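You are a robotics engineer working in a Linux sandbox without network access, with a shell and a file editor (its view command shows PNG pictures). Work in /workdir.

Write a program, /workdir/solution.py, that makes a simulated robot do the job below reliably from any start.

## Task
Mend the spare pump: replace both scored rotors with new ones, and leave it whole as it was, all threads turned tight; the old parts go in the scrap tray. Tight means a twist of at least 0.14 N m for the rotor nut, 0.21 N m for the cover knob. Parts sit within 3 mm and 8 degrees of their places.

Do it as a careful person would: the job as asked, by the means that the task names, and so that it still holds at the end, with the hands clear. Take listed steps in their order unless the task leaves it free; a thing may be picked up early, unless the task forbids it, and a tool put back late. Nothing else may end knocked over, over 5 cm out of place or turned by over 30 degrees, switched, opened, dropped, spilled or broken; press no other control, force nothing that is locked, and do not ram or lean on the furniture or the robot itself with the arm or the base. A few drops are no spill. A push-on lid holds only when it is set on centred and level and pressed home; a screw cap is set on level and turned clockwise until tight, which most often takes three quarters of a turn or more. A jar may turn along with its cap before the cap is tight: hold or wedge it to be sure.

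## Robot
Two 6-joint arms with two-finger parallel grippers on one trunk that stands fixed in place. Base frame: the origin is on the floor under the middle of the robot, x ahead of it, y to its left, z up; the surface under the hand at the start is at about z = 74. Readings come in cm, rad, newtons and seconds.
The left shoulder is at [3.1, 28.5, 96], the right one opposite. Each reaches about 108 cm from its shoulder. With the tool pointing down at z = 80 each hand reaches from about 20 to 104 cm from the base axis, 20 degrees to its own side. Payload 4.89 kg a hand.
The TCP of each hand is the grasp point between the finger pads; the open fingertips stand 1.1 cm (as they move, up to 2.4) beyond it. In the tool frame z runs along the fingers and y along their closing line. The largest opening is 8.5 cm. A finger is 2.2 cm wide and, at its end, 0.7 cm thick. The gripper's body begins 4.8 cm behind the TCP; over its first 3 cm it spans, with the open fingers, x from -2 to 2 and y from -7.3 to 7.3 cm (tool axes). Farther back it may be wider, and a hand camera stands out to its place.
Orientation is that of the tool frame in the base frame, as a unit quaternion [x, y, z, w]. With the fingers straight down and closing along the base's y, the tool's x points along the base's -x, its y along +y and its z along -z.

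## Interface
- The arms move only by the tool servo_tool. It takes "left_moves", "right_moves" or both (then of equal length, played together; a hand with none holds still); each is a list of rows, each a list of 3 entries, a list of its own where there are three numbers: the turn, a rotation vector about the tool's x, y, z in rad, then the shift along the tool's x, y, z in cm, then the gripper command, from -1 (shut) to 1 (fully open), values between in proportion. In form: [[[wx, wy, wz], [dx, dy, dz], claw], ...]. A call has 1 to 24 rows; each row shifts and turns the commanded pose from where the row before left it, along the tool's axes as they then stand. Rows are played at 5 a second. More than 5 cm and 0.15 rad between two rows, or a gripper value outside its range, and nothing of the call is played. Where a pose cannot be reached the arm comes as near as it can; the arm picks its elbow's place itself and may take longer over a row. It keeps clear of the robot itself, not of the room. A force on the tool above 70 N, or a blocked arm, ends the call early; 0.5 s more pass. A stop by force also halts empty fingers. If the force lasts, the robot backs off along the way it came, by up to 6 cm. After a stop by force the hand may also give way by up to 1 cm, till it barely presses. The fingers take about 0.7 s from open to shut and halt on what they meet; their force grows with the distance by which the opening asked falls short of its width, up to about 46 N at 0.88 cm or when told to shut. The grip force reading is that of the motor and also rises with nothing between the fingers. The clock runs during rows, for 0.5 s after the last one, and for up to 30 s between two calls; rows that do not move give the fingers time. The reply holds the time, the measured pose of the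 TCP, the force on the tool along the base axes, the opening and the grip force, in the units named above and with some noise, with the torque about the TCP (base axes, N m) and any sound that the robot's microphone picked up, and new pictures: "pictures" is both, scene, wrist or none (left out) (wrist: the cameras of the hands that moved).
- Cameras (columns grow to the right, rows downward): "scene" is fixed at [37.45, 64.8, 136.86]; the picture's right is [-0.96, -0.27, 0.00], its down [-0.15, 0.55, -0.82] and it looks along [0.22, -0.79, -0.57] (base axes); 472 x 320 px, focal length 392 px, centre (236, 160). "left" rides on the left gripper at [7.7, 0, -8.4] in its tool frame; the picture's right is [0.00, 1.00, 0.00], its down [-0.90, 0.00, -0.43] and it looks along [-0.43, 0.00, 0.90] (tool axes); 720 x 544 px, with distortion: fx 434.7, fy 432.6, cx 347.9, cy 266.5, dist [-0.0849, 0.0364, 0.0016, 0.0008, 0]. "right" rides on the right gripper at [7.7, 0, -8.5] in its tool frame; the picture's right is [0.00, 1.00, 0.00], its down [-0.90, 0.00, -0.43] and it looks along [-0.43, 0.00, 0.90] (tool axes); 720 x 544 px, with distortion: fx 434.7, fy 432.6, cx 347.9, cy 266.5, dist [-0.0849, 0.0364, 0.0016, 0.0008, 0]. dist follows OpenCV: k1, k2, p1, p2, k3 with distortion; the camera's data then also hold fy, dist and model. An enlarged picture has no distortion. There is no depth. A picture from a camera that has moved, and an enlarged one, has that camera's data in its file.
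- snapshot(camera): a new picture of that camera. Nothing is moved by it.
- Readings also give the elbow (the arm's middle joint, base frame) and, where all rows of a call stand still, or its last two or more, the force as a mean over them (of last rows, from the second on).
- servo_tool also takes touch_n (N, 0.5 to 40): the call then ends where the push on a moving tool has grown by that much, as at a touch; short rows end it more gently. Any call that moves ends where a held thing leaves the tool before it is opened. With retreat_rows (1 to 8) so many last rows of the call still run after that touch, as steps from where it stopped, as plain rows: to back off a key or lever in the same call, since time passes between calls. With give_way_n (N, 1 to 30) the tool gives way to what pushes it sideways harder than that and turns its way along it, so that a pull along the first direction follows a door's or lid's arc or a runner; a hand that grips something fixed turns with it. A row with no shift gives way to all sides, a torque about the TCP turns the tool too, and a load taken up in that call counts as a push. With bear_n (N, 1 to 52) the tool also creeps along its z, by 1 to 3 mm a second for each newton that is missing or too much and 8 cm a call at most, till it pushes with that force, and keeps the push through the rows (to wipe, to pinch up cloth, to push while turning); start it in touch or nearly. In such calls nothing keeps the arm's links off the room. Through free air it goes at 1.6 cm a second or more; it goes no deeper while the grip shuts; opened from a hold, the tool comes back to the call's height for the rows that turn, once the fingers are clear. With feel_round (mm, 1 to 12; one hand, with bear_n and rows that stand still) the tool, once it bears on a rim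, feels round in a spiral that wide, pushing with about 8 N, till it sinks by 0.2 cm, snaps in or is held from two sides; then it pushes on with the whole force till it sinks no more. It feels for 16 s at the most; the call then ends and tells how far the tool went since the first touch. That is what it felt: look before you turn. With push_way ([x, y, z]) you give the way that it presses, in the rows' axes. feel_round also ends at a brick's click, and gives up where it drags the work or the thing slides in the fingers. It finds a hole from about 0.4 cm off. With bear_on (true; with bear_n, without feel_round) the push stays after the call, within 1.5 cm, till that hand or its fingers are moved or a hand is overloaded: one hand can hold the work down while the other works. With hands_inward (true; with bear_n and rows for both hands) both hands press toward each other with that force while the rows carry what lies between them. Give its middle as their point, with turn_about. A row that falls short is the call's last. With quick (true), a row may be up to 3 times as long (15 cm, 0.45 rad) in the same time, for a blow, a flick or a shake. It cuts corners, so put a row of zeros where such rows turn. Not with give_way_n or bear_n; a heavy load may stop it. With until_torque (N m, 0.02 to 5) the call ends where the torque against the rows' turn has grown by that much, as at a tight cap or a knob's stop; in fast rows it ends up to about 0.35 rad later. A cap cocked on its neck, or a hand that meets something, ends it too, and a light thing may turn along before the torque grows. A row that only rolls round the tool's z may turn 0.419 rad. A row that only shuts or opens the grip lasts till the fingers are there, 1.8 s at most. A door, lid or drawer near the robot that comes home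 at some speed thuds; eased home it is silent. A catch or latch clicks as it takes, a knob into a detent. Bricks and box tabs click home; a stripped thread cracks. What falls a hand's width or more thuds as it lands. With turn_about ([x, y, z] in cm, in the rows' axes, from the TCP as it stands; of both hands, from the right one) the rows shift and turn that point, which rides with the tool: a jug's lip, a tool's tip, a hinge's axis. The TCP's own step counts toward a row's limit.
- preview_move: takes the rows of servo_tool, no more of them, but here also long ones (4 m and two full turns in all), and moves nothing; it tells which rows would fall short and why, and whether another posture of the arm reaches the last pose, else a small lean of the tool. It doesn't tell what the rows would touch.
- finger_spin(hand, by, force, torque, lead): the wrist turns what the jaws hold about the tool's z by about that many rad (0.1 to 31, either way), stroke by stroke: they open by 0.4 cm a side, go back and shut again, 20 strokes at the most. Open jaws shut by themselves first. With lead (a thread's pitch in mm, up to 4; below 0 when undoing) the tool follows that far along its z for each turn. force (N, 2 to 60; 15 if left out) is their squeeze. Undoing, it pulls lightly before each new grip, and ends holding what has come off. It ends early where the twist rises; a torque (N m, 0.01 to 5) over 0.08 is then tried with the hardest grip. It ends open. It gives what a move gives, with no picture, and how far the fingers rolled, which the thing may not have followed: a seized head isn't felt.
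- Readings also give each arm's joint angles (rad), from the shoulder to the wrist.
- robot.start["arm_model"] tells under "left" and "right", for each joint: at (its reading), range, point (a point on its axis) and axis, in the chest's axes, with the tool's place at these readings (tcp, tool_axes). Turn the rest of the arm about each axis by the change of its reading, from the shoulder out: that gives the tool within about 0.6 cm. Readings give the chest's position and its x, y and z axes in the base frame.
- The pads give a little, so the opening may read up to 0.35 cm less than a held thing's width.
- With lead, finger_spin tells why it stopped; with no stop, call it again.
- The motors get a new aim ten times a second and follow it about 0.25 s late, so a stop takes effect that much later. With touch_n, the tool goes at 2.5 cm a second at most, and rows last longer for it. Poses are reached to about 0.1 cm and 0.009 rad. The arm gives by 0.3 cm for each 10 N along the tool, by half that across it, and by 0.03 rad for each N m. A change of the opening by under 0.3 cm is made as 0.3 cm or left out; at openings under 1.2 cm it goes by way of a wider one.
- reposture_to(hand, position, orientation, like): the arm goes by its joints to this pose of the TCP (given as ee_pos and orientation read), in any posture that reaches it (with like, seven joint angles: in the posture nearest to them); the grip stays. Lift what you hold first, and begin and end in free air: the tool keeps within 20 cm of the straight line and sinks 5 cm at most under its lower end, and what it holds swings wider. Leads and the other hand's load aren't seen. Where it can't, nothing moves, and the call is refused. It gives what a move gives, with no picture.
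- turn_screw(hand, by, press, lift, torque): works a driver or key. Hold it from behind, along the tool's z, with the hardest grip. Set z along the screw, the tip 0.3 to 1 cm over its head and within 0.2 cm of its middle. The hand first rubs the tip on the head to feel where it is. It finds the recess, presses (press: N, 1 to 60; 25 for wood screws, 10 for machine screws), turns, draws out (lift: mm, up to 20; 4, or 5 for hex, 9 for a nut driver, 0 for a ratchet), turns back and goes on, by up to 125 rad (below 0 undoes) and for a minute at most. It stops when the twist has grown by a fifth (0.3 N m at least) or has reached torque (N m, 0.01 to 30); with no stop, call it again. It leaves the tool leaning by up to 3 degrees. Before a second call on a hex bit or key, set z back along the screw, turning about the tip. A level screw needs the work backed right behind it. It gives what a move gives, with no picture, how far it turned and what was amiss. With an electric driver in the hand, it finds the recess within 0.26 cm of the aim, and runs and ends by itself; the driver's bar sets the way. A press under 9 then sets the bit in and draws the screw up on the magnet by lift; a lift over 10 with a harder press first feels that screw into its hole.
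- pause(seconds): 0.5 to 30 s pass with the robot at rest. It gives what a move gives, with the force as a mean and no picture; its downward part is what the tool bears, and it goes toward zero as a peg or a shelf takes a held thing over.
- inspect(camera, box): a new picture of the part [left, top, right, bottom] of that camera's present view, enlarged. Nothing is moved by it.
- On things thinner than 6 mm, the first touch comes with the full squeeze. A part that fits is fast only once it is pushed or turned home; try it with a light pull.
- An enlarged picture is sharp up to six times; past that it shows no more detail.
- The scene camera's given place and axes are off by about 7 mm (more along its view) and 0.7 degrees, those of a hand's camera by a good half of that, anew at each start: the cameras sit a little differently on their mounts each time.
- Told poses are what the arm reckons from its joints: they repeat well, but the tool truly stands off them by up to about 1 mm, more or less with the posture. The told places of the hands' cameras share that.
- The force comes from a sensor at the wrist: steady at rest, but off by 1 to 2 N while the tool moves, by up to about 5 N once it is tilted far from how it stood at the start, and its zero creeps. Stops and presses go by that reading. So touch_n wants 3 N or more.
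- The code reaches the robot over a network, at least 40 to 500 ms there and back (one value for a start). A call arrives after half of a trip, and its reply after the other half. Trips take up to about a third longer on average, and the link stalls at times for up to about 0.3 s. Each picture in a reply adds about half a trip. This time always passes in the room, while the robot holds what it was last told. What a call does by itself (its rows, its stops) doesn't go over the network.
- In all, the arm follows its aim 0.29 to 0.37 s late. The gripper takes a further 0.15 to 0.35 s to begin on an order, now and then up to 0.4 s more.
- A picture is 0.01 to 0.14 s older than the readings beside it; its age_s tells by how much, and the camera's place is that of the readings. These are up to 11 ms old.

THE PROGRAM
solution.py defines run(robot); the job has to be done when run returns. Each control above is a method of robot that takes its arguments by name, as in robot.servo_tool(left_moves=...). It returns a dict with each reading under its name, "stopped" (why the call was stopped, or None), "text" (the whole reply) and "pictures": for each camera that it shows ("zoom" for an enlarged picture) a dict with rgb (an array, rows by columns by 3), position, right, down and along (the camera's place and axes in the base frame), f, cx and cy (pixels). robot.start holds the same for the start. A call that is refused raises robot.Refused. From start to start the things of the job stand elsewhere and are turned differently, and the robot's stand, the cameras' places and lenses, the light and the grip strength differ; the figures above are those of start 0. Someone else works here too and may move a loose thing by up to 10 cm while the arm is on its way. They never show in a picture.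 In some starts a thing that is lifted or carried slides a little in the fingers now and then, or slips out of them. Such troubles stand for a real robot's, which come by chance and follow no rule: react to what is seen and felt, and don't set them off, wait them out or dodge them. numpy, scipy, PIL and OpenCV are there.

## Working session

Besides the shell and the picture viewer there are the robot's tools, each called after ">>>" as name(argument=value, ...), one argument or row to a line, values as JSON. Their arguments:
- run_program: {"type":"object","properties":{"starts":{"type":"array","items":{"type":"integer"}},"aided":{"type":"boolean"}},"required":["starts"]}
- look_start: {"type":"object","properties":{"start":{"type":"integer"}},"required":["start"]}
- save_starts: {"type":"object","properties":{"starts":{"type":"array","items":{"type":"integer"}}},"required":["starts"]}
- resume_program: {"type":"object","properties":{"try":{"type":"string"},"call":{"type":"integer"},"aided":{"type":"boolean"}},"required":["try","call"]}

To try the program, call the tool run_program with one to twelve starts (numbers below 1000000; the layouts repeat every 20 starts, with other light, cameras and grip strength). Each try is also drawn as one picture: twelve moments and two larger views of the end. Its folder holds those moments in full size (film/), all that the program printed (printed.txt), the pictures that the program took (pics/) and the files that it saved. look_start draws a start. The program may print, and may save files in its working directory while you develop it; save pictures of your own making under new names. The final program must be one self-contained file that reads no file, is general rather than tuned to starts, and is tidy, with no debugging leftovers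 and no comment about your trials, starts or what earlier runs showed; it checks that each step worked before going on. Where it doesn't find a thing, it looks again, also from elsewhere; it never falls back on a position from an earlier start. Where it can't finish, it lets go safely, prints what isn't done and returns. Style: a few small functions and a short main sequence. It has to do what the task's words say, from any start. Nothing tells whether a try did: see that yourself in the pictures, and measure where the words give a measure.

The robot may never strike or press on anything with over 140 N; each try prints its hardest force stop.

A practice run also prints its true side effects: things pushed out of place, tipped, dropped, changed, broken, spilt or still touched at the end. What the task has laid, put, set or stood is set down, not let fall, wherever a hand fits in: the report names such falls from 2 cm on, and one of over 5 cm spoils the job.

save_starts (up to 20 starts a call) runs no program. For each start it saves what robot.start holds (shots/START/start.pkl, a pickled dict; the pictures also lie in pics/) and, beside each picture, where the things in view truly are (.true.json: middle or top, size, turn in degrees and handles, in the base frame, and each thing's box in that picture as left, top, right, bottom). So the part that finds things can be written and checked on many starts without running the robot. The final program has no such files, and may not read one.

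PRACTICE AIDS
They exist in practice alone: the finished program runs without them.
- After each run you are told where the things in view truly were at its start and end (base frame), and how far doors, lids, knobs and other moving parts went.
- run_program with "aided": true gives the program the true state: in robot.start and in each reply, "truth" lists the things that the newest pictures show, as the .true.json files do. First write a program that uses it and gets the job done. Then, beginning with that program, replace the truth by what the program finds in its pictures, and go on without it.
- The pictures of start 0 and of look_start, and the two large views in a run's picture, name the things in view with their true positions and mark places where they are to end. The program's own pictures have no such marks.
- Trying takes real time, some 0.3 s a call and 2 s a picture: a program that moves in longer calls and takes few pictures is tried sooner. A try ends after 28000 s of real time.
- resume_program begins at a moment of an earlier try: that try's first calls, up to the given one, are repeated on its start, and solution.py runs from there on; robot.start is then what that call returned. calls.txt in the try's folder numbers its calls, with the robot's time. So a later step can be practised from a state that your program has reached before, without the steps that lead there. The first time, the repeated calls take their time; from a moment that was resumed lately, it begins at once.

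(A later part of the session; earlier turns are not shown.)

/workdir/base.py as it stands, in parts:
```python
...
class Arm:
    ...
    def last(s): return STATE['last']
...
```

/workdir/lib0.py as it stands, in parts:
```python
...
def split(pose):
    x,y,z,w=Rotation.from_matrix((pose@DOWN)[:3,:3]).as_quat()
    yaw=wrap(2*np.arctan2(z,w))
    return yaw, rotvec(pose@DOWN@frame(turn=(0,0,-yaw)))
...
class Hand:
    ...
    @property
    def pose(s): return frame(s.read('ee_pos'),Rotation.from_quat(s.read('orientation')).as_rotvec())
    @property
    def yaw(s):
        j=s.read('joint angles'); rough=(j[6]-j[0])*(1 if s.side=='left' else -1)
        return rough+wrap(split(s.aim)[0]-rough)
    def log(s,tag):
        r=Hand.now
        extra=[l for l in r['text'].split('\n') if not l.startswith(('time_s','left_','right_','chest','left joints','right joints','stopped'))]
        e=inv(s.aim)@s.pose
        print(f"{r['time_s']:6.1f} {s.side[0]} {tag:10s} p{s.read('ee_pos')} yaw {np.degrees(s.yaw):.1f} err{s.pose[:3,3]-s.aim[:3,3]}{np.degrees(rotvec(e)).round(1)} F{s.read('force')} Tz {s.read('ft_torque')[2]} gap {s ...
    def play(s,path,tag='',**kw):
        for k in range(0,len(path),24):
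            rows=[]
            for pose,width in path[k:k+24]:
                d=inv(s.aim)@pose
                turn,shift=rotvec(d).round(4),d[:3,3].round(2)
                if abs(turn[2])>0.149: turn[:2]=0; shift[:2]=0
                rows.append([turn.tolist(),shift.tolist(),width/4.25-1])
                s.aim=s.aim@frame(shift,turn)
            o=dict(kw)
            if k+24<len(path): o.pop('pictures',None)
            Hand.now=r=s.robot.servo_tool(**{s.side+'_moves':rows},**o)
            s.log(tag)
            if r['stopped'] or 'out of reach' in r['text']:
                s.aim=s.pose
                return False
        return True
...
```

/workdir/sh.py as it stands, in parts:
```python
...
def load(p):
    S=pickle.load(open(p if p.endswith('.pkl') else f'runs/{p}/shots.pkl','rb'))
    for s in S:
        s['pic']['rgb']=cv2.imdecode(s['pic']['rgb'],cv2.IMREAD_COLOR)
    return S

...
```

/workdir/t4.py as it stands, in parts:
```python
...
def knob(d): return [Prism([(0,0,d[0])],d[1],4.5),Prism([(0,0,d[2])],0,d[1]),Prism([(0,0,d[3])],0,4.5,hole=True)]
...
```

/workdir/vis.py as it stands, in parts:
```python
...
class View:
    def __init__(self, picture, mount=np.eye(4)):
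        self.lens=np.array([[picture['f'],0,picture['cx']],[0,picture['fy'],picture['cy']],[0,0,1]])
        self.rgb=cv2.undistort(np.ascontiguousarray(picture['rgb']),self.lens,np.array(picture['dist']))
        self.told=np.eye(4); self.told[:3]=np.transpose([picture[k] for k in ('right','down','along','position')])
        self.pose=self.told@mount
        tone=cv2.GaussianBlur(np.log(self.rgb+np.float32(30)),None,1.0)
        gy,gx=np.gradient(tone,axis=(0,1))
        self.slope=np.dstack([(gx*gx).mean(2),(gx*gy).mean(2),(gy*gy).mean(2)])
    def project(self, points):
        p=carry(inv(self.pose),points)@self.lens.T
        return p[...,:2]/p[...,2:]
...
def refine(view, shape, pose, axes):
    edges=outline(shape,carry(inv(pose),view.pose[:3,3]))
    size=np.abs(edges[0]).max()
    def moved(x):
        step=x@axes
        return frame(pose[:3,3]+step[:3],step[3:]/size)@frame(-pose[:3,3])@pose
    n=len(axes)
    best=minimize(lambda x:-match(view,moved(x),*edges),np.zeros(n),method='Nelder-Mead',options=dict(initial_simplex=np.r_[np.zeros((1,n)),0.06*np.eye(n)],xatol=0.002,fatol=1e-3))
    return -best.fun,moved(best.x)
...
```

View /workdir/v/a.png

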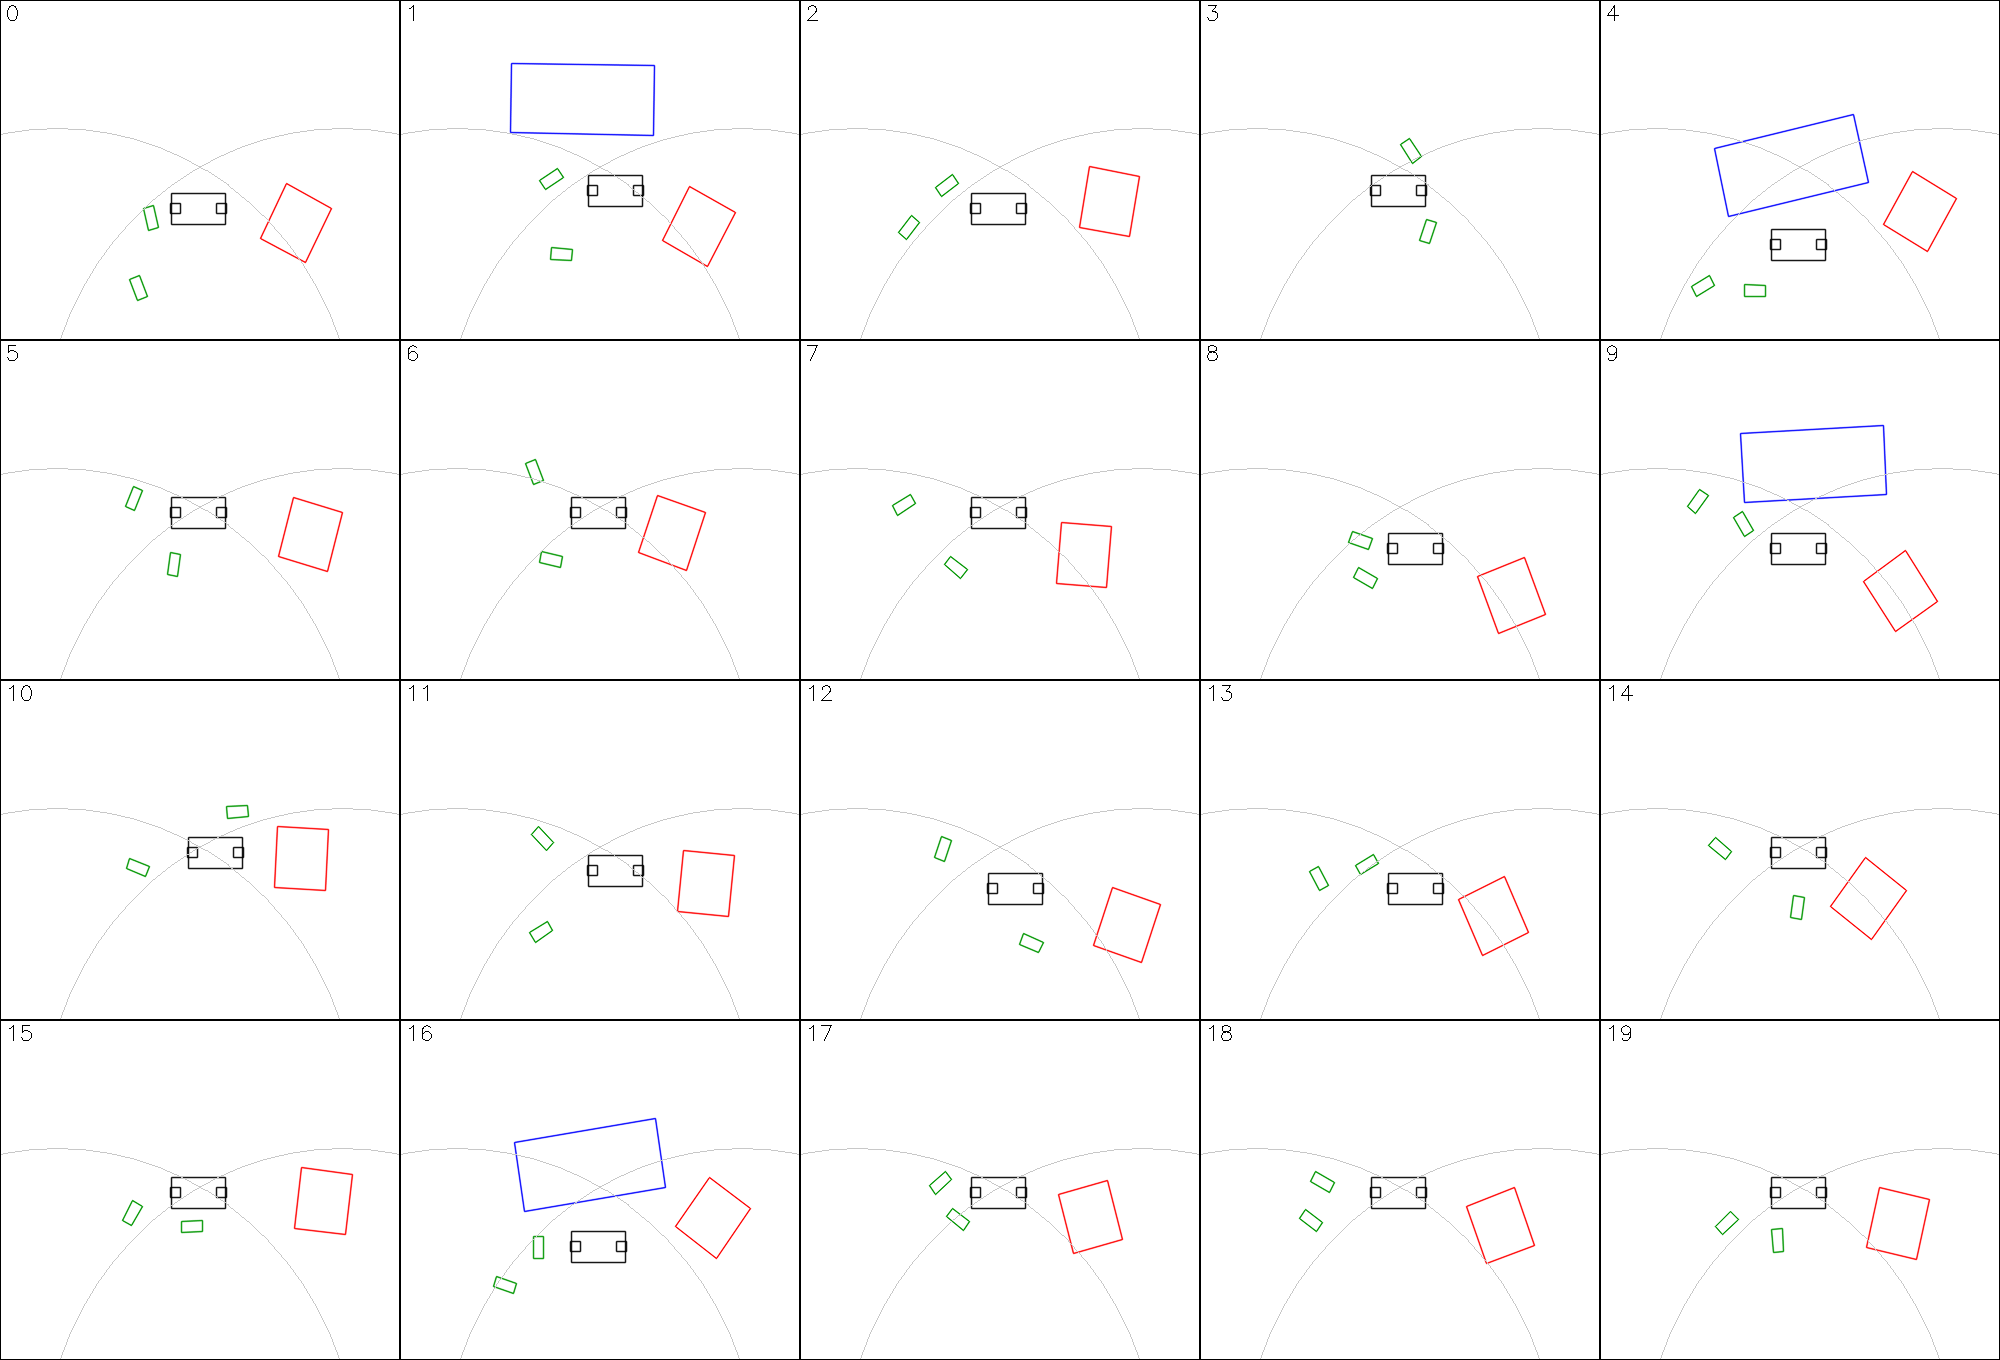

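View /workdir/v/b.png

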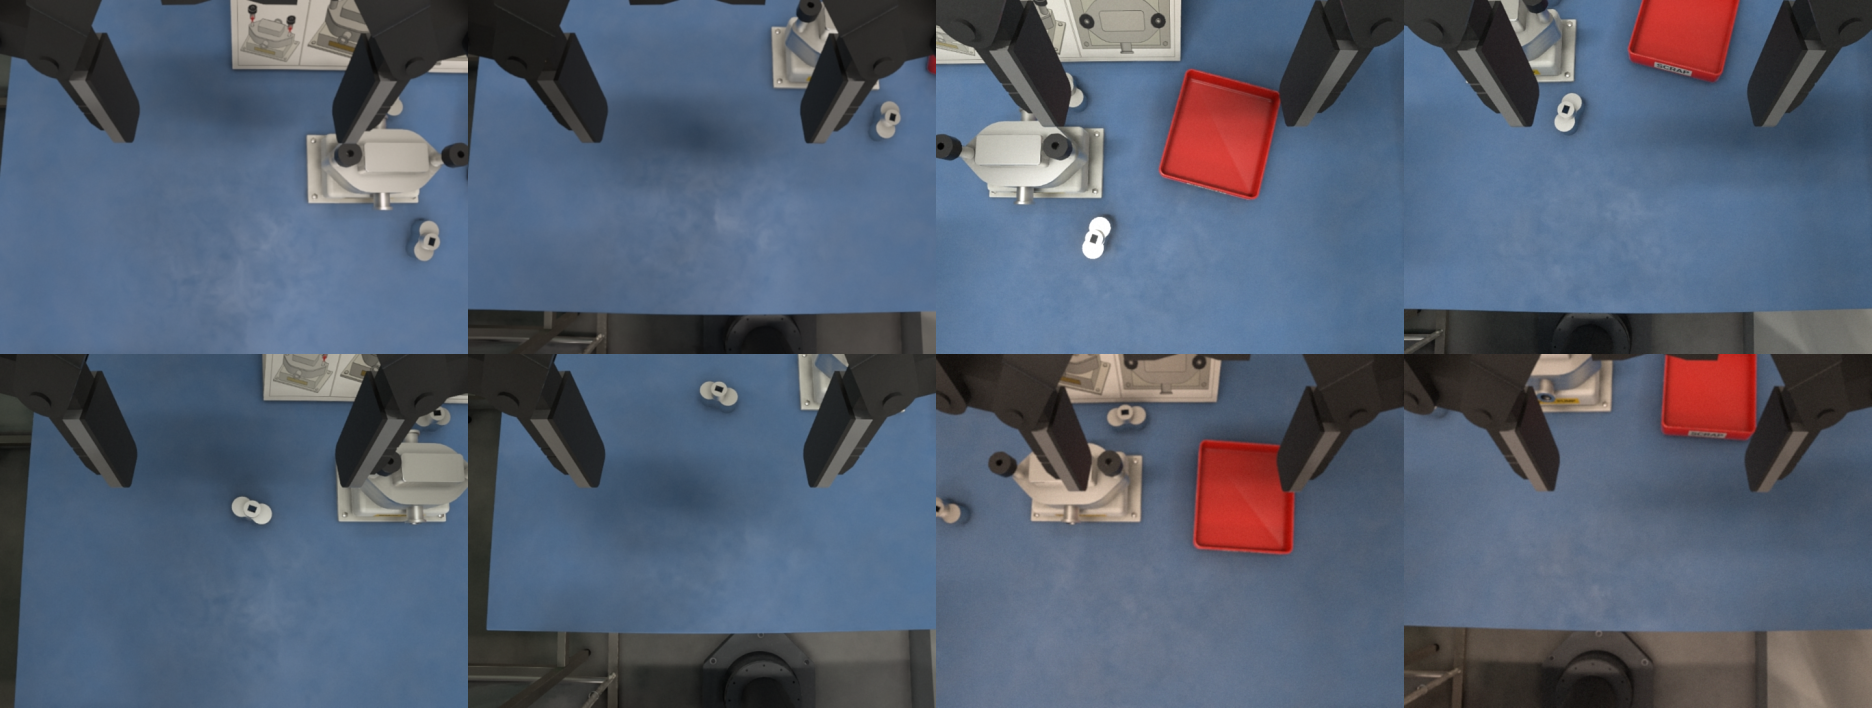

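```bash
cd /workdir; cat > t6.py <<'EOF'
from vis import *; from sh import *; from mont import mont; import time,pickle
np.set_printoptions(precision=2,suppress=True,linewidth=200)
M=pickle.load(open('mounts.pkl','rb'))
def feats(v):
    L=np.log(cv2.GaussianBlur(v.rgb.astype(np.float32),None,1.5)+10)
    F=np.dstack([L[...,0]-L[...,1],L[...,1]-L[...,2],L.mean(2)])
    tb=(F[...,0]+F[...,1]<-0.3)
    return F,np.median(F[tb],0),tb
def samp(v,F,p):
    u,w=v.project(np.array(p,float)).round().astype(int)
    return F[w,u] if 0<=u<720 and 0<=w<320 else None
for st in (1,3,7,10,12,15):
    S=load(f'011_start{st}')
    for side in('left','right'):
        acc={}
        for s in S:
            if s['side']!=side or s['tag'] not in('survey','cal'): continue
            v=View(s['pic'],M[st,side]); F,tb,m=feats(v)
            acc.setdefault('table',[]).append(tb)
            for t in s['truth']:
                if 'centre' not in t: continue
                off={'cover knob':(0.9,0,2.25),'new rotor':(0.9,0,1.8),'scrap tray':(0,0,-1),'pump cover':(0,0,1.5)}.get(t['name'])
                if off:
                    f=samp(v,F,np.add(t['centre'],off))
                    if f is not None: acc.setdefault(t['name'],[]).append(f-[0,0,tb[2]])
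        print(st,side[0],' | '.join(f"{k.split()[-1]} {np.median(a,0)} {np.min(a,0)[2]:.2f}..{np.max(a,0)[2]:.2f}" for k,a in sorted(acc.items())))
v=View(pic('005_start0',107),M[0,'right']); F,tb,m=feats(v)
print(tb,[samp(v,F,p) for p in((72.3,2.75,84.2),(69.3,2.75,81.7),(71.5,-4.2,81.7))])
import pickle
a=pickle.load(open('shots/0/start.pkl','rb'))['arm_model']
print(a['left'])
EOF
python3 t6.py
```

```text
1 l knob [ 0.04  0.04 -0.68] -1.25..-0.58 | rotor [0.04 0.03 0.6 ] 0.21..0.81 | cover [0.05 0.06 0.45] 0.38..0.85 | table [-0.19 -0.23  4.73] 4.65..4.80
1 r knob [ 0.07  0.03 -0.63] -1.08..-0.16 | rotor [0.07 0.06 0.27] 0.24..0.39 | cover [0.07 0.05 0.61] 0.47..1.04 | tray [ 1.1   0.1  -0.25] -0.41..0.09 | table [-0.17 -0.22  4.78] 4.47..4.82
3 l knob [ 0.03  0.04 -0.72] -1.34..-0.62 | rotor [0.04 0.06 0.36] 0.28..0.51 | cover [0.04 0.06 0.49] 0.42..0.84 | table [-0.21 -0.22  4.73] 4.66..4.79
3 r knob [ 0.01  0.02 -0.6 ] -1.07..-0.20 | rotor [0.   0.04 0.52] 0.34..0.66 | cover [0.   0.05 0.54] 0.44..1.04 | tray [ 1.03  0.11 -0.44] -0.47..-0.35 | table [-0.24 -0.23  4.81] 4.54..4.87
7 l knob [ 0.01  0.06 -0.71] -1.37..-0.64 | rotor [0.01 0.05 0.57] 0.15..0.76 | cover [0.02 0.07 0.46] 0.39..0.85 | table [-0.23 -0.21  4.76] 4.66..4.82
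7 r knob [ 0.01  0.04 -0.59] -0.74..-0.19 | rotor [0.   0.06 0.51] 0.43..0.59 | cover [0.   0.07 0.55] 0.44..1.06 | tray [ 0.84  0.1  -0.07] -0.32..0.18 | table [-0.24 -0.2   4.69] 4.46..4.77
10 l knob [ 0.01  0.05 -0.71] -1.23..-0.54 | rotor [0.02 0.08 0.38] 0.19..0.54 | cover [0.01 0.07 0.56] 0.44..0.86 | table [-0.24 -0.21  4.71] 4.52..4.82
10 r knob [ 0.11  0.1  -0.63] -0.86..-0.22 | rotor [0.11 0.12 0.46] 0.43..0.47 | cover [0.11 0.11 0.58] 0.48..1.05 | tray [ 1.13  0.16 -0.36] -0.45..-0.34 | table [-0.15 -0.18  4.7 ] 4.51..4.75
12 l knob [ 0.01  0.01 -0.67] -1.29..-0.57 | rotor [0.   0.01 0.3 ] 0.23..0.58 | cover [0.02 0.05 0.44] 0.37..0.88 | table [-0.23 -0.24  4.7 ] 4.61..4.75
12 r knob [-0.02 -0.02 -0.58] -0.99..-0.23 | rotor [-0.01 -0.    0.65] 0.56..0.83 | cover [-0.01  0.01  0.63] 0.49..0.94 | tray [ 1.1   0.04 -0.26] -0.26..-0.26 | table [-0.26 -0.26  4.82] 4.64..4.90
15 l knob [ 0.01  0.06 -0.71] -1.37..-0.65 | rotor [0.01 0.05 0.56] 0.30..0.77 | cover [0.02 0.08 0.47] 0.36..0.79 | table [-0.23 -0.2   4.89] 4.79..4.98
15 r knob [-0.06  0.03 -0.67] -1.03..-0.18 | rotor [-0.04  0.    0.85] 0.24..0.89 | cover [-0.05  0.03  0.58] 0.44..1.02 | tray [ 1.02  0.07 -0.36] -0.36..-0.36 | table [-0.3  -0.24  4.73] 4.56..4.88
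[-0.23 -0.26  4.83] [array([0.25, 0.92, 4.72], dtype=float32), array([0.23, 0.32, 4.78], dtype=float32), array([0.22, 0.32, 4.49], dtype=float32)]
{'at': [0.21415, 0.04485, 0.00017, 1.5516, 1.5968, 1.57045, 0.2145], 'range': [[-2.96706, 2.96706], [-1.65806, 1.95477], [0.0, 0.0], [0.03491, 2.86234], [-1.15192, 4.76475], [-2.96706, 2.96706], [-3.05433, 3.05433]], 'point': [[6.0, 42.0, 0.0], [3.07, 28.52, 0.0], [3.07, 28.52, 0.0], [7.71, 40.91, 42.46], [46.0, 32.59, 41.45], [43.31, 20.18, 41.45], [53.08, 18.05, 31.45]], 'axis': [[0.0, 0.0, -1.0], [0.2125, 0.9772, 0.0], [0.0, 0.0, 0.0], [0.2125, 0.9772, 0.0], [-0.2125, -0.9772, 0.0], [0.9772, -0.2125, 0.0003], [-0.0002, 0.0004, 1.0]], 'slides': [False, False, False, False, False, False, False], 'tcp': [53.08, 18.04, 17.25], 'tool_axes': [[-1.0, -0.0004, -0.0002], [-0.0004, 1.0, -0.0004], [0.0002, -0.0004, -1.0]]}
```

```bash
cd /workdir; cat > prog.py <<'EOF'
"""Mends the spare pump: opens it, swaps both rotors and closes it again.

Lengths are in cm. A pose is a 4 x 4 matrix. A part's own frame lies in the middle of its foot, with x along
its length; the pump's lies on the table under its middle, with x toward the left stud.
"""
from dataclasses import dataclass
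from functools import cache
from itertools import combinations

import cv2
import numpy as np
from numpy.linalg import inv, norm
from scipy.optimize import least_squares, minimize
from scipy.spatial import KDTree
from scipy.spatial.transform import Rotation

TABLE = 74.0                 # the table's height, until a hand has measured it
CRUISE = 19.5                # height of the TCP over the table at which a held part clears the pump
STUD, SHAFT = 6.8, 2.25      # distances from the pump's middle
STROKE = 5.8                 # the turn that a wrist makes in one go
RECOGNISED = 0.42            # least match of a part's outline with a picture
LEVEL, FREE = np.eye(6)[[0, 1, 5]], np.eye(6)


class Mishap(Exception):
    """Something went wrong that another go may mend."""


# ---------------------------------------------------------------- poses and shapes

def frame(at=(0, 0, 0), turn=(0, 0, 0)):
    pose = np.eye(4)
    pose[:3, :3], pose[:3, 3] = Rotation.from_rotvec(turn).as_matrix(), at
    return pose


def tool(at, yaw=0.0, lean=0.0):
    """Fingers down. At yaw 0 they close along y and the camera is on the robot's side; lean lowers it."""
    return frame(at, (0, 0, yaw)) @ frame(turn=(0, np.pi - lean, 0))


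def turned(pose, turn):
    return frame(pose[:3, 3], turn) @ frame(-pose[:3, 3]) @ pose


def raised(pose, by):
    return frame((0, 0, by)) @ pose


def carried(pose, points):
    return np.asarray(points) @ pose[:3, :3].T + pose[:3, 3]


def rotvec(pose):
    return Rotation.from_matrix(pose[:3, :3]).as_rotvec()


def yaw_of(pose):
    return np.arctan2(-pose[0, 1], pose[1, 1])


def tilt_of(pose):
    return np.arccos(np.clip(pose[2, 2], -1, 1))


def apart(a, b):
    return norm(a[:2, 3] - b[:2, 3])


def wrap(angle, period=2 * np.pi):
    return (angle + period / 2) % period - period / 2


def unit(vectors):
    return vectors / (norm(vectors, axis=-1, keepdims=True) + 1e-9)


def oblong(x, y, corner):
    return [(i * (x - corner), j * (y - corner), corner) for i in (-1, 1) for j in (-1, 1)]


class Prism:
    """The hull of some circles (x, y, radius), from one height to another: solid, or a hole."""

    def __init__(self, circles, low, high, solid=True):
        angles = np.radians(np.arange(0, 360, 10))
        points = np.vstack([np.c_[x + r * np.cos(angles), y + r * np.sin(angles)] for x, y, r in circles])
        corners = cv2.convexHull(points.astype(np.float32))[:, 0]
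        sides = np.roll(corners, -1, 0) - corners
        ends = np.r_[0, np.cumsum(norm(sides, axis=1))]
        spots = np.arange(0.05, ends[-1], max(0.15, ends[-1] / 120))
        side = np.searchsorted(ends, spots) - 1
        self.step, self.along = spots[1] - spots[0], unit(sides)[side]
        self.rim = corners[side] + self.along * (spots - ends[side])[:, None]
        outward = unit(sides) @ [[0, -1], [1, 0]]
        self.normals = np.r_[np.insert(outward, 2, 0, 1), [[0, 0, 1], [0, 0, -1]]]
        self.bounds = np.r_[(outward * corners).sum(1), high, -low] - 0.02
        self.points = np.vstack([np.insert(self.rim, 2, z, 1) for z in (low, high)])
        self.low, self.high, self.solid = low, high, solid

    def edges(self, eye):
        """Points on both rims and on the flanks' outline, with the way that the edge runs at each."""
        sight = self.rim - eye[:2]
        facing = sight[:, 0] * self.along[:, 1] > sight[:, 1] * self.along[:, 0]
        flanks = [(x, y, z) for x, y in self.rim[(facing != np.roll(facing, 1)) & self.solid]
                  for z in np.arange(self.low + 0.1, self.high, self.step)]
        ways = np.r_[np.insert(np.r_[self.along, self.along], 2, 0, 1), np.tile([0, 0, 1], (len(flanks), 1))]
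        return np.r_[self.points, np.reshape(flanks, (-1, 3))], ways * self.step

    def hides(self, points, eye):
        rate = (eye - points) @ self.normals.T + 1e-9
        crossing = (self.bounds - points @ self.normals.T) / rate
        return np.where(rate < 0, crossing, 0).max(1) < np.where(rate > 0, crossing, 1).min(1)


@dataclass(eq=False)
class Kind:
    name: str
    colour: str
    shape: list
    width: float = 0         # where it is gripped,
    ledge: float = 0         # and the height under which the fingertips must not go
    round: bool = False
    pitch: float = 0
    tight: float = 0         # N m

    def __post_init__(self):
        self.points = np.vstack([prism.points for prism in self.shape])
        self.top, self.radius = self.points[:, 2].max(), norm(self.points[:, :2], axis=1).max()

    def outline(self, eye):
        points, ways = map(np.vstack, zip(*(prism.edges(eye) for prism in self.shape)))
        seen = ~np.any([prism.hides(points, eye) for prism in self.shape if prism.solid], 0)
        return points[seen], ways[seen]

    def resting(self, at, turn):
        """The pose with this turn in which the part's middle is over a point and its lowest spot level with it."""
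        pose = turn @ frame((0, 0, -self.top / 2))
        return frame(np.subtract(at, (0, 0, carried(pose, self.points)[:, 2].min()))) @ pose


PLATE = [(x, 0, 4.3) for x in (SHAFT, -SHAFT)] + [(x, 0, 1.1) for x in (STUD, -STUD)]
LOBES = [Prism([(1.57, 0, 1.55)], 0, 2.4), Prism([(-1.57, 0, 1.55)], 0, 2.4), Prism([(0, 0, 1.25)], 0, 2.4),
         Prism([(0, 0, 1.25)], 2.4, 3.6), Prism(oblong(0.6, 0.45, 0.01), 0, 3.6, False)]
KNOB = Kind("cover knob", "black", [Prism([(0, 0, 1.44)], 3, 4.5), Prism([(0, 0, 0.8)], 0, 3),
                                    Prism([(0, 0, 0.44)], 0, 4.5, False)], 2.9, 2.9, True, 0.125, 0.21)
NUT = Kind("rotor nut", "brass", [Prism([(0, 0, 1.09)], 0, 1.3), Prism([(0, 0, 0.44)], 0, 1.3, False)],
           2.2, 0.05, True, 0.1, 0.14)
OLD, NEW = Kind("scored rotor", "brown", LOBES, 2.5, 2.4), Kind("new rotor", "steel", LOBES, 2.5, 2.4)
COVER = Kind("cover", "steel", [Prism(PLATE, 0, 0.5), Prism(oblong(4.05, 1.9, 0.5), 0.5, 2.95)]
             + [Prism([(x, 0, 0.53)], 0, 0.5, False) for x in (STUD, -STUD)], 3.8, 0.8)
TRAY = Kind("scrap tray", "red", [Prism(oblong(7.5, 8.5, 1), 0, 3)])
PUMP = Kind("pump", "steel", [Prism(PLATE, 0, 7.8), Prism(oblong(1.3, 6.7, 0.1), 5.3, 7.8),
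                              Prism(oblong(8.2, 5.2, 0.3), 0, 1)] + [Prism([(x, 0, 0.4)], 0, 10) for x in (STUD, -STUD)])


@dataclass(eq=False)
class Part:
    kind: Kind
    seat: np.ndarray = None  # its place, in the pump's frame
    pose: np.ndarray = None  # where it was last seen or put
    seated: bool = False


# ---------------------------------------------------------------- seeing

def edge_strength(slopes, way):
    """From 0 to 1: how plainly an edge runs this way."""
    x, y = way[..., 0], way[..., 1]
    across = slopes[..., 0] * y * y - 2 * slopes[..., 1] * x * y + slopes[..., 2] * x * x
    lengthwise = slopes[..., 0] + slopes[..., 2] - across
    excess = (np.sqrt(across.clip(0)) - np.sqrt(lengthwise.clip(0))).clip(0)
    return excess / (excess + 0.03)


class View:
    """A hand camera's picture: its colours, its edges and where it was taken from."""

    def __init__(self, picture, mount):
        self.lens = np.array([[picture["f"], 0, picture["cx"]], [0, picture["fy"], picture["cy"]], [0, 0, 1]])
        self.told = np.r_[np.transpose([picture[k] for k in ("right", "down", "along", "position")]), [[0, 0, 0, 1]]]
        self.pose = self.told @ mount
        rgb = cv2.undistort(np.float32(picture["rgb"]), self.lens, np.array(picture["dist"]))
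        dy, dx = np.gradient(cv2.GaussianBlur(np.log(rgb + 30), None, 1.0), axis=(0, 1))
        self.slopes = np.dstack([(dx * dx).mean(2), (dx * dy).mean(2), (dy * dy).mean(2)])
        self.edge_maps = cache(self.edge_maps)
        r, g, b = np.log(cv2.GaussianBlur(rgb, None, 1.5) + 10).transpose(2, 0, 1)
        rosy, yellow, light = (tone - np.median(tone[b - r > 0.3]) for tone in (r - g, g - b, (r + g + b) / 3))
        grey = (rosy + yellow > 0.3) & (rosy + yellow < 0.8)
        self.colours = dict(table=rosy + yellow < 0.3, black=grey & (light < -0.1), steel=grey & (light > -0.1),
                            red=rosy > 0.8, brass=(rosy < 0.8) & (yellow > 0.85),
                            brown=(rosy < 0.8) & (yellow < 0.85) & (rosy + yellow > 0.8))

    def project(self, points):
        rays = carried(inv(self.pose), points) @ self.lens.T
        return rays[..., :2] / rays[..., 2:]

    def cast(self, pixel, height):
        ray = self.pose[:3, :3] @ inv(self.lens) @ np.r_[pixel, 1]
        return self.pose[:3, 3] + ray * (height - self.pose[2, 3]) / ray[2]

    def scale(self, point):
        """Pixels to a centimetre at this point."""
        return self.lens[0, 0] / carried(inv(self.pose), point)[2]

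    def shows(self, colour, points):
        return cv2.remap(np.uint8(self.colours[colour]), np.float32(self.project(points)), None, cv2.INTER_NEAREST) > 0

    def patches(self, kind, height):
        """The middles of all patches of a part's colour and about its size, if they lie at this height."""
        mask = cv2.morphologyEx(np.uint8(self.colours[kind.colour]), cv2.MORPH_OPEN, np.ones((3, 3)))
        _, _, boxes, middles = cv2.connectedComponentsWithStats(mask)
        places = [self.cast(middle, height) for middle in middles[1:]]
        return [at for at, area in zip(places, boxes[1:, cv2.CC_STAT_AREA])
                if 0.4 < area / (kind.radius * self.scale(at)) ** 2 < 12]

    def edge_maps(self, grain):
        ways = np.float32([(np.cos(a), np.sin(a)) for a in np.arange(12) * np.pi / 12])
        maps = (cv2.dilate(edge_strength(self.slopes, way), np.ones((grain, grain)))[::grain, ::grain] for way in ways)
        return np.array([cv2.GaussianBlur(one, None, 1.2) for one in maps])

    def trace(self, pose, points, ways):
        pixels = self.project(carried(pose, points))
        ways = self.project(carried(pose, points + ways)) - pixels
        return pixels, unit(ways), norm(ways, axis=1)

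    def slide(self, kind, guesses, reach, slack):
        """Moves each guess, by up to reach, to where its outline fits the picture best; the best come first."""
        middles = [carried(pose, (0, 0, kind.top / 2)) for pose in guesses]
        grain = max(1, int(slack * self.scale(middles[0]) / 1.5))
        n = int(reach * self.scale(middles[0]) / grain) + 2
        maps, found = np.pad(self.edge_maps(grain), ((0, 0), (2 * n, 2 * n), (2 * n, 2 * n))), []
        for pose, middle in zip(guesses, middles):
            pixels, ways, lengths = self.trace(pose, *kind.outline(carried(inv(pose), self.pose[:3, 3])))
            bins = np.round(np.arctan2(ways[:, 1], ways[:, 0]) * 12 / np.pi).astype(int) % 12
            corners = np.round(pixels / grain + n).astype(int).clip(0, np.array(maps.shape[:0:-1]) - 2 * n - 1)
            votes = sum(w * maps[k, v:v + 2 * n + 1, u:u + 2 * n + 1] for k, (u, v), w in zip(bins, corners, lengths))
            shift = grain * (np.array(np.unravel_index(votes.argmax(), votes.shape)[::-1]) - n)
            found.append((votes.max() / lengths.sum(), frame(self.cast(self.project(middle) + shift, middle[2]) - middle) @ pose))
        return [pose for _, pose in sorted(found, key=lambda one: -one[0])]

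    def refine(self, kind, pose, axes):
        """The best match near a pose, and its pose."""
        outline = kind.outline(carried(inv(pose), self.pose[:3, 3]))
        middle = carried(pose, outline[0].mean(0))

        def moved(amounts):
            shift, turn = np.split(amounts @ axes, 2)
            return frame(middle + shift, turn / kind.radius) @ frame(-middle) @ pose

        def mismatch(amounts):
            pixels, ways, lengths = self.trace(moved(amounts), *outline)
            slopes = cv2.remap(self.slopes, np.float32([pixels]), None, cv2.INTER_CUBIC)[0]
            return -np.average(edge_strength(slopes, ways), weights=lengths)

        first = 0.06 * np.eye(len(axes) + 1, len(axes), -1)
        best = minimize(mismatch, first[0], method="Nelder-Mead", options=dict(initial_simplex=first, xatol=0.002))
        return -best.fun, moved(best.x)

    def fit(self, kind, guesses, reach, axes=LEVEL):
        """The match and pose of a part that lies about as one of the guesses has it."""
        slack = 0.065 * kind.radius
        guesses = self.slide(kind, guesses, reach, slack)[:5]
        for step in 0.044, 0.015:
            guesses = [turned(pose, (0, 0, by)) for pose in guesses for by in (-step, 0, step)]
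            guesses = self.slide(kind, guesses, 2 * slack, slack / 3)[:5]
            slack /= 3
        return max((self.refine(kind, pose, axes) for pose in guesses[:3]), key=lambda one: one[0])


# ---------------------------------------------------------------- moving

class Hand:
    def __init__(self, robot, side):
        self.robot, self.side, self.reply = robot, side, robot.start
        self.sign = 1 if side == "left" else -1
        self.shoulder = np.add(robot.start["chest position"], robot.start["arm_model"][side]["point"][0])
        self.aim, self.opening = self.pose, 8.5        # as commanded
        self.mount = np.eye(4)                         # how the camera sits off its told place
        self.pump = frame((0, 0, TABLE))               # the pump's pose as this arm reckons it
        self.part = self.hold = None                   # what it carries, and its pose in the tool's frame

    def read(self, name):
        return np.array(self.reply[f"{self.side}_{name}"])

    @property
    def pose(self):
        return frame(self.read("ee_pos"), Rotation.from_quat(self.read("orientation")).as_rotvec())

    @property
    def heading(self):
        """The yaw at which the wrist is in the middle of its range."""
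        return -self.sign * self.read("joint angles")[0]

    def over(self, pose):
        return raised(pose, max(0, self.pump[2, 3] + CRUISE - pose[2, 3]))

    def stretch(self, pose):
        """Above 0 where the arm can't get over a pose of the tool."""
        wrist = carried(self.over(pose), (0, 0, -24.2))
        return max(norm(wrist - self.shoulder) - 91, -self.sign * wrist[1] - 20)

    def play(self, poses, **options):
        """Moves through the poses; tells whether it got to the last."""
        for first in range(0, len(poses), 24):
            start, rows = self.aim, []
            for pose in poses[first:first + 24]:
                step = inv(self.aim) @ pose
                turn, shift = rotvec(step).round(4), step[:3, 3].round(2)
                if abs(turn[2]) > 0.149:
                    turn[:2] = shift[:2] = 0
                rows.append([turn.tolist(), shift.tolist(), self.opening / 4.25 - 1])
                self.aim = self.aim @ frame(shift, turn)
            self.reply = self.robot.servo_tool(**{f"{self.side}_moves": rows}, **options)
            why = self.reply["stopped"] or ("out of reach" if "out of reach" in self.reply["text"] else "")
            if "as was asked" in why:
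                way = unit(self.aim[:3, 3] - start[:3, 3])
                self.aim = frame(way * (way @ (self.pose - self.aim)[:3, 3])) @ self.aim
            elif why or "bear_n" in options:
                self.aim = self.pose
            if self.part and ("left the tool" in why or self.read("finger_gap") < 1.5):
                lost, self.part = self.part, None
                lost.pose = self.pose @ self.hold
                raise Mishap(f"the {lost.kind.name} slipped out of the fingers")
            if why and not options:
                raise Mishap(f"the {self.side} arm was stopped: {why}")
            if why:
                return False
        return True

    def line(self, start, goal, step=4.5):
        """Poses on the way from one to another; a wide turn is made first, the way round that the wrist can."""
        yaws = [wrap(yaw_of(pose) - self.heading) for pose in (start, goal)]
        roll, poses = yaws[1] - yaws[0], []
        if abs(roll) > 0.6:
            most = 0.41 if start[2, 2] < -0.9995 else 0.14
            poses = [turned(start, (0, 0, by)) for by in np.linspace(0, roll, int(abs(roll) / most) + 2)[1:]]
            start = poses[-1]
        shift, turn = goal[:3, 3] - start[:3, 3], rotvec(goal @ inv(start))
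        count = int(max(norm(shift) / step, norm(turn) / 0.14)) + 1
        return poses + [frame(t * shift) @ turned(start, t * turn) for t in np.linspace(0, 1, count + 1)[1:]]

    def go(self, *goals, step=4.5):
        self.play([pose for ends in zip((self.aim,) + goals, goals) for pose in self.line(*ends, step)] + [goals[-1]])
        error = inv(self.aim) @ self.pose
        self.aim = self.aim @ frame(0.25 * error[:3, 3], 0.25 * rotvec(error))

    def fly(self, goal):
        """Goes up, then across to a pose, or to over it if it is low."""
        goal = self.over(goal)
        self.go(self.over(self.aim), goal)

    def lower(self, goal, beyond, force, soft=0.6):
        """Comes down to a pose, or beyond it, till it touches; gives the height left over it."""
        if self.aim[2, 3] > goal[2, 3] + 5.5:
            self.go(raised(goal, 5))
        near = raised(goal, min(soft, self.aim[2, 3] - goal[2, 3]))
        self.play(self.line(self.aim, near, 0.5) + self.line(near, raised(goal, -beyond), 0.18), touch_n=force)
        return self.pose[2, 3] - goal[2, 3]

    def jaws(self, opening):
        self.opening = opening
        self.play([self.aim], pictures="none")
        return self.read("finger_gap")

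    def let_go(self, pose):
        self.part.pose, self.part = pose, None
        self.jaws(min(8.5, self.read("finger_gap") + 1.1))
        self.go(raised(self.aim, 3), self.over(self.aim), step=3)

    def look(self, pose=None):
        if pose is not None:
            self.opening = 0 if self.part else 8.5
            self.fly(pose)
        return View(self.robot.snapshot(camera=self.side)["pictures"][self.side], self.mount)

    def stroke(self, way, pitch, **options):
        """Grips and makes one stroke along a thread, clockwise if way is 1; tells whether it got to its end."""
        self.opening = 0
        return self.play([self.aim @ frame((0, 0, t * pitch / 2 / np.pi), (0, 0, t))
                          for t in np.linspace(0, way * STROKE, 16)], **options)

    def wind_back(self, axis, way, opening):
        """Opens and turns back for the next stroke; axis is a pose of the tool on the thread's line."""
        self.opening = opening
        goal = tool(axis[:3, 3], self.heading + way * STROKE / 2)
        self.play([self.aim] + self.line(self.aim, goal))


def grasp(part, yaw, lean=0.0):
    """The tool's pose for gripping a part as it lies, and the width that the jaws will find."""
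    kind, tipped = part.kind, tilt_of(part.pose) > 0.8
    by_lobes = tipped and kind.shape is LOBES
    waist = carried(part.pose, (0, 0, 1.8 if by_lobes else (kind.ledge + kind.top) / 2))
    floor = carried(part.pose, kind.points)[:, 2].min() + (0 if tipped else kind.ledge)
    pose = tool(waist, yaw, lean)
    width = np.ptp(carried(inv(pose) @ part.pose, kind.points)[:, 1]) if by_lobes else kind.width
    pose = raised(pose @ frame((0, 0, 0.8)), 0)
    pose = raised(pose, max(0, floor + 0.2 + 1.1 * abs(np.sin(lean)) - pose[2, 3]))
    return pose @ frame((0, 0, (width / 2 - 0.65) ** 2 / 10 - 2.4)), width


# ---------------------------------------------------------------- the bench

class Bench:
    """Both hands and what is known of the things on the table."""
    CELLS = np.dstack(np.mgrid[30:111, -55:56, TABLE:TABLE + 1][..., 0])

    def __init__(self, robot):
        self.hands = [Hand(robot, "left"), Hand(robot, "right")]
        self.knobs = [Part(KNOB, frame((x, 0, 8.3)), seated=True) for x in (STUD, -STUD)]
        self.cover = Part(COVER, frame((0, 0, 7.8)), seated=True)
        self.nuts = [Part(NUT, frame((x, 0, 8.9)), seated=True) for x in (SHAFT, -SHAFT)]
        self.old = [Part(OLD, frame((x, 0, 5.3)), seated=True) for x in (SHAFT, -SHAFT)]
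        self.new, self.tray = [Part(NEW), Part(NEW)], Part(TRAY)
        self.parts = self.knobs + [self.cover] + self.nuts + self.old + self.new + [self.tray]
        self.clutter = None

    def use(self, hand):
        """Sends the other hand out of this one's way."""
        for other in self.hands:
            if other is not hand and other.sign * other.aim[1, 3] < 34:
                other.fly(tool((52, other.sign * 36, TABLE + 30)))
        return hand

    def nearest(self, *poses):
        return min(self.hands, key=lambda hand: max(hand.stretch(tool(pose[:3, 3])) for pose in poses))

    def survey(self, aside=0.0):
        views = [self.use(hand).look(tool((x, hand.sign * (y + aside), TABLE + z), 0, lean)) for hand in self.hands
                 for x, y, z, lean in ((55, 16, 34, -0.35), (73, 21, 34, -0.35), (74, 4, 31, 0))]
        self.clutter = self.CELLS[~np.any([view.shows("table", self.CELLS) for view in views], 0)] + (0, 0, 3)
        return views

    def obstacles(self, but):
        """The tops of all that stands on the table, but for one part."""
        return np.vstack([self.clutter, carried(self.hands[0].pump, PUMP.points)] + [
            carried(part.pose, part.kind.points[::3]) for part in self.parts if part is not but and part.pose is not None])

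    def roomiest(self, hand, part, choices):
        """Of some (tool pose, width), the one in reach that keeps the hand farthest from all else."""
        tops = self.obstacles(part)

        def cost(choice):
            pose, width = choice
            sides = [(x, i * y, z) for i in (-1, 1) for x, y, z in (
                (0, width / 2 + 1.2, 2.3), (0, width / 2 + 2.5, -1), (0, 6, -5), (9, 2, -7.5), (5.5, 2, -7))]
            gaps = carried(pose, sides)[:, None] - tops
            room = np.hypot(norm(gaps[..., :2], axis=2), gaps[..., 2].clip(0)).min(1)
            return (np.sum((2.5 - room).clip(0) ** 2) + 20 * max(0, hand.stretch(pose)) + 40 * (1 + pose[2, 2])
                    + 0.3 * abs(yaw_of(pose)) + 100 * (abs(yaw_of(pose)) > 1.9))

        return min(choices, key=cost)

    def free_spot(self, part, hands, room):
        """A clear place on the table near the pump, not behind it, which these hands can reach."""
        pump, cells = hands[0].pump[:3, 3], self.CELLS.reshape(-1, 3)
        clear = KDTree(self.obstacles(part)[:, :2]).query(cells[:, :2])[0]
        wished = pump + (-12, 10 * sum(hand.sign for hand in hands), 0)
        cost = (norm(cells - wished, axis=1) + 20 * (room - clear).clip(0) + 5 * (cells[:, 0] - pump[0]).clip(0)
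                + 5 * (room + 9 - norm(cells - pump, axis=1)).clip(0) + 2 * (48 - cells[:, 0]).clip(0))
        spot = next(at for at in cells[np.argsort(cost)] if all(hand.stretch(tool(at)) < -3 for hand in hands))
        return np.r_[spot[:2], pump[2]]

    def recognise(self, views, part, table):
        """The pose in which the pictures best show a part on the table, or None."""
        kind, found = part.kind, []
        yaws = np.radians(np.arange(0, 360, 7.5))
        tilts = [0] if kind in (TRAY, COVER) else [0, np.pi / 2] if kind is NUT else [0, np.pi / 2, np.pi]
        turns = [frame(turn=(0, 0, yaw)) @ frame(turn=(tilt, 0, 0)) for tilt in tilts
                 for yaw in (yaws if tilt == np.pi / 2 else [0] if kind.round else yaws[:24])]
        for view in views:
            for x, y, _ in view.patches(kind, table + 0.7 * kind.top):
                found.append(view.fit(kind, [kind.resting((x, y, table), turn) for turn in turns], 1 + kind.radius / 3))
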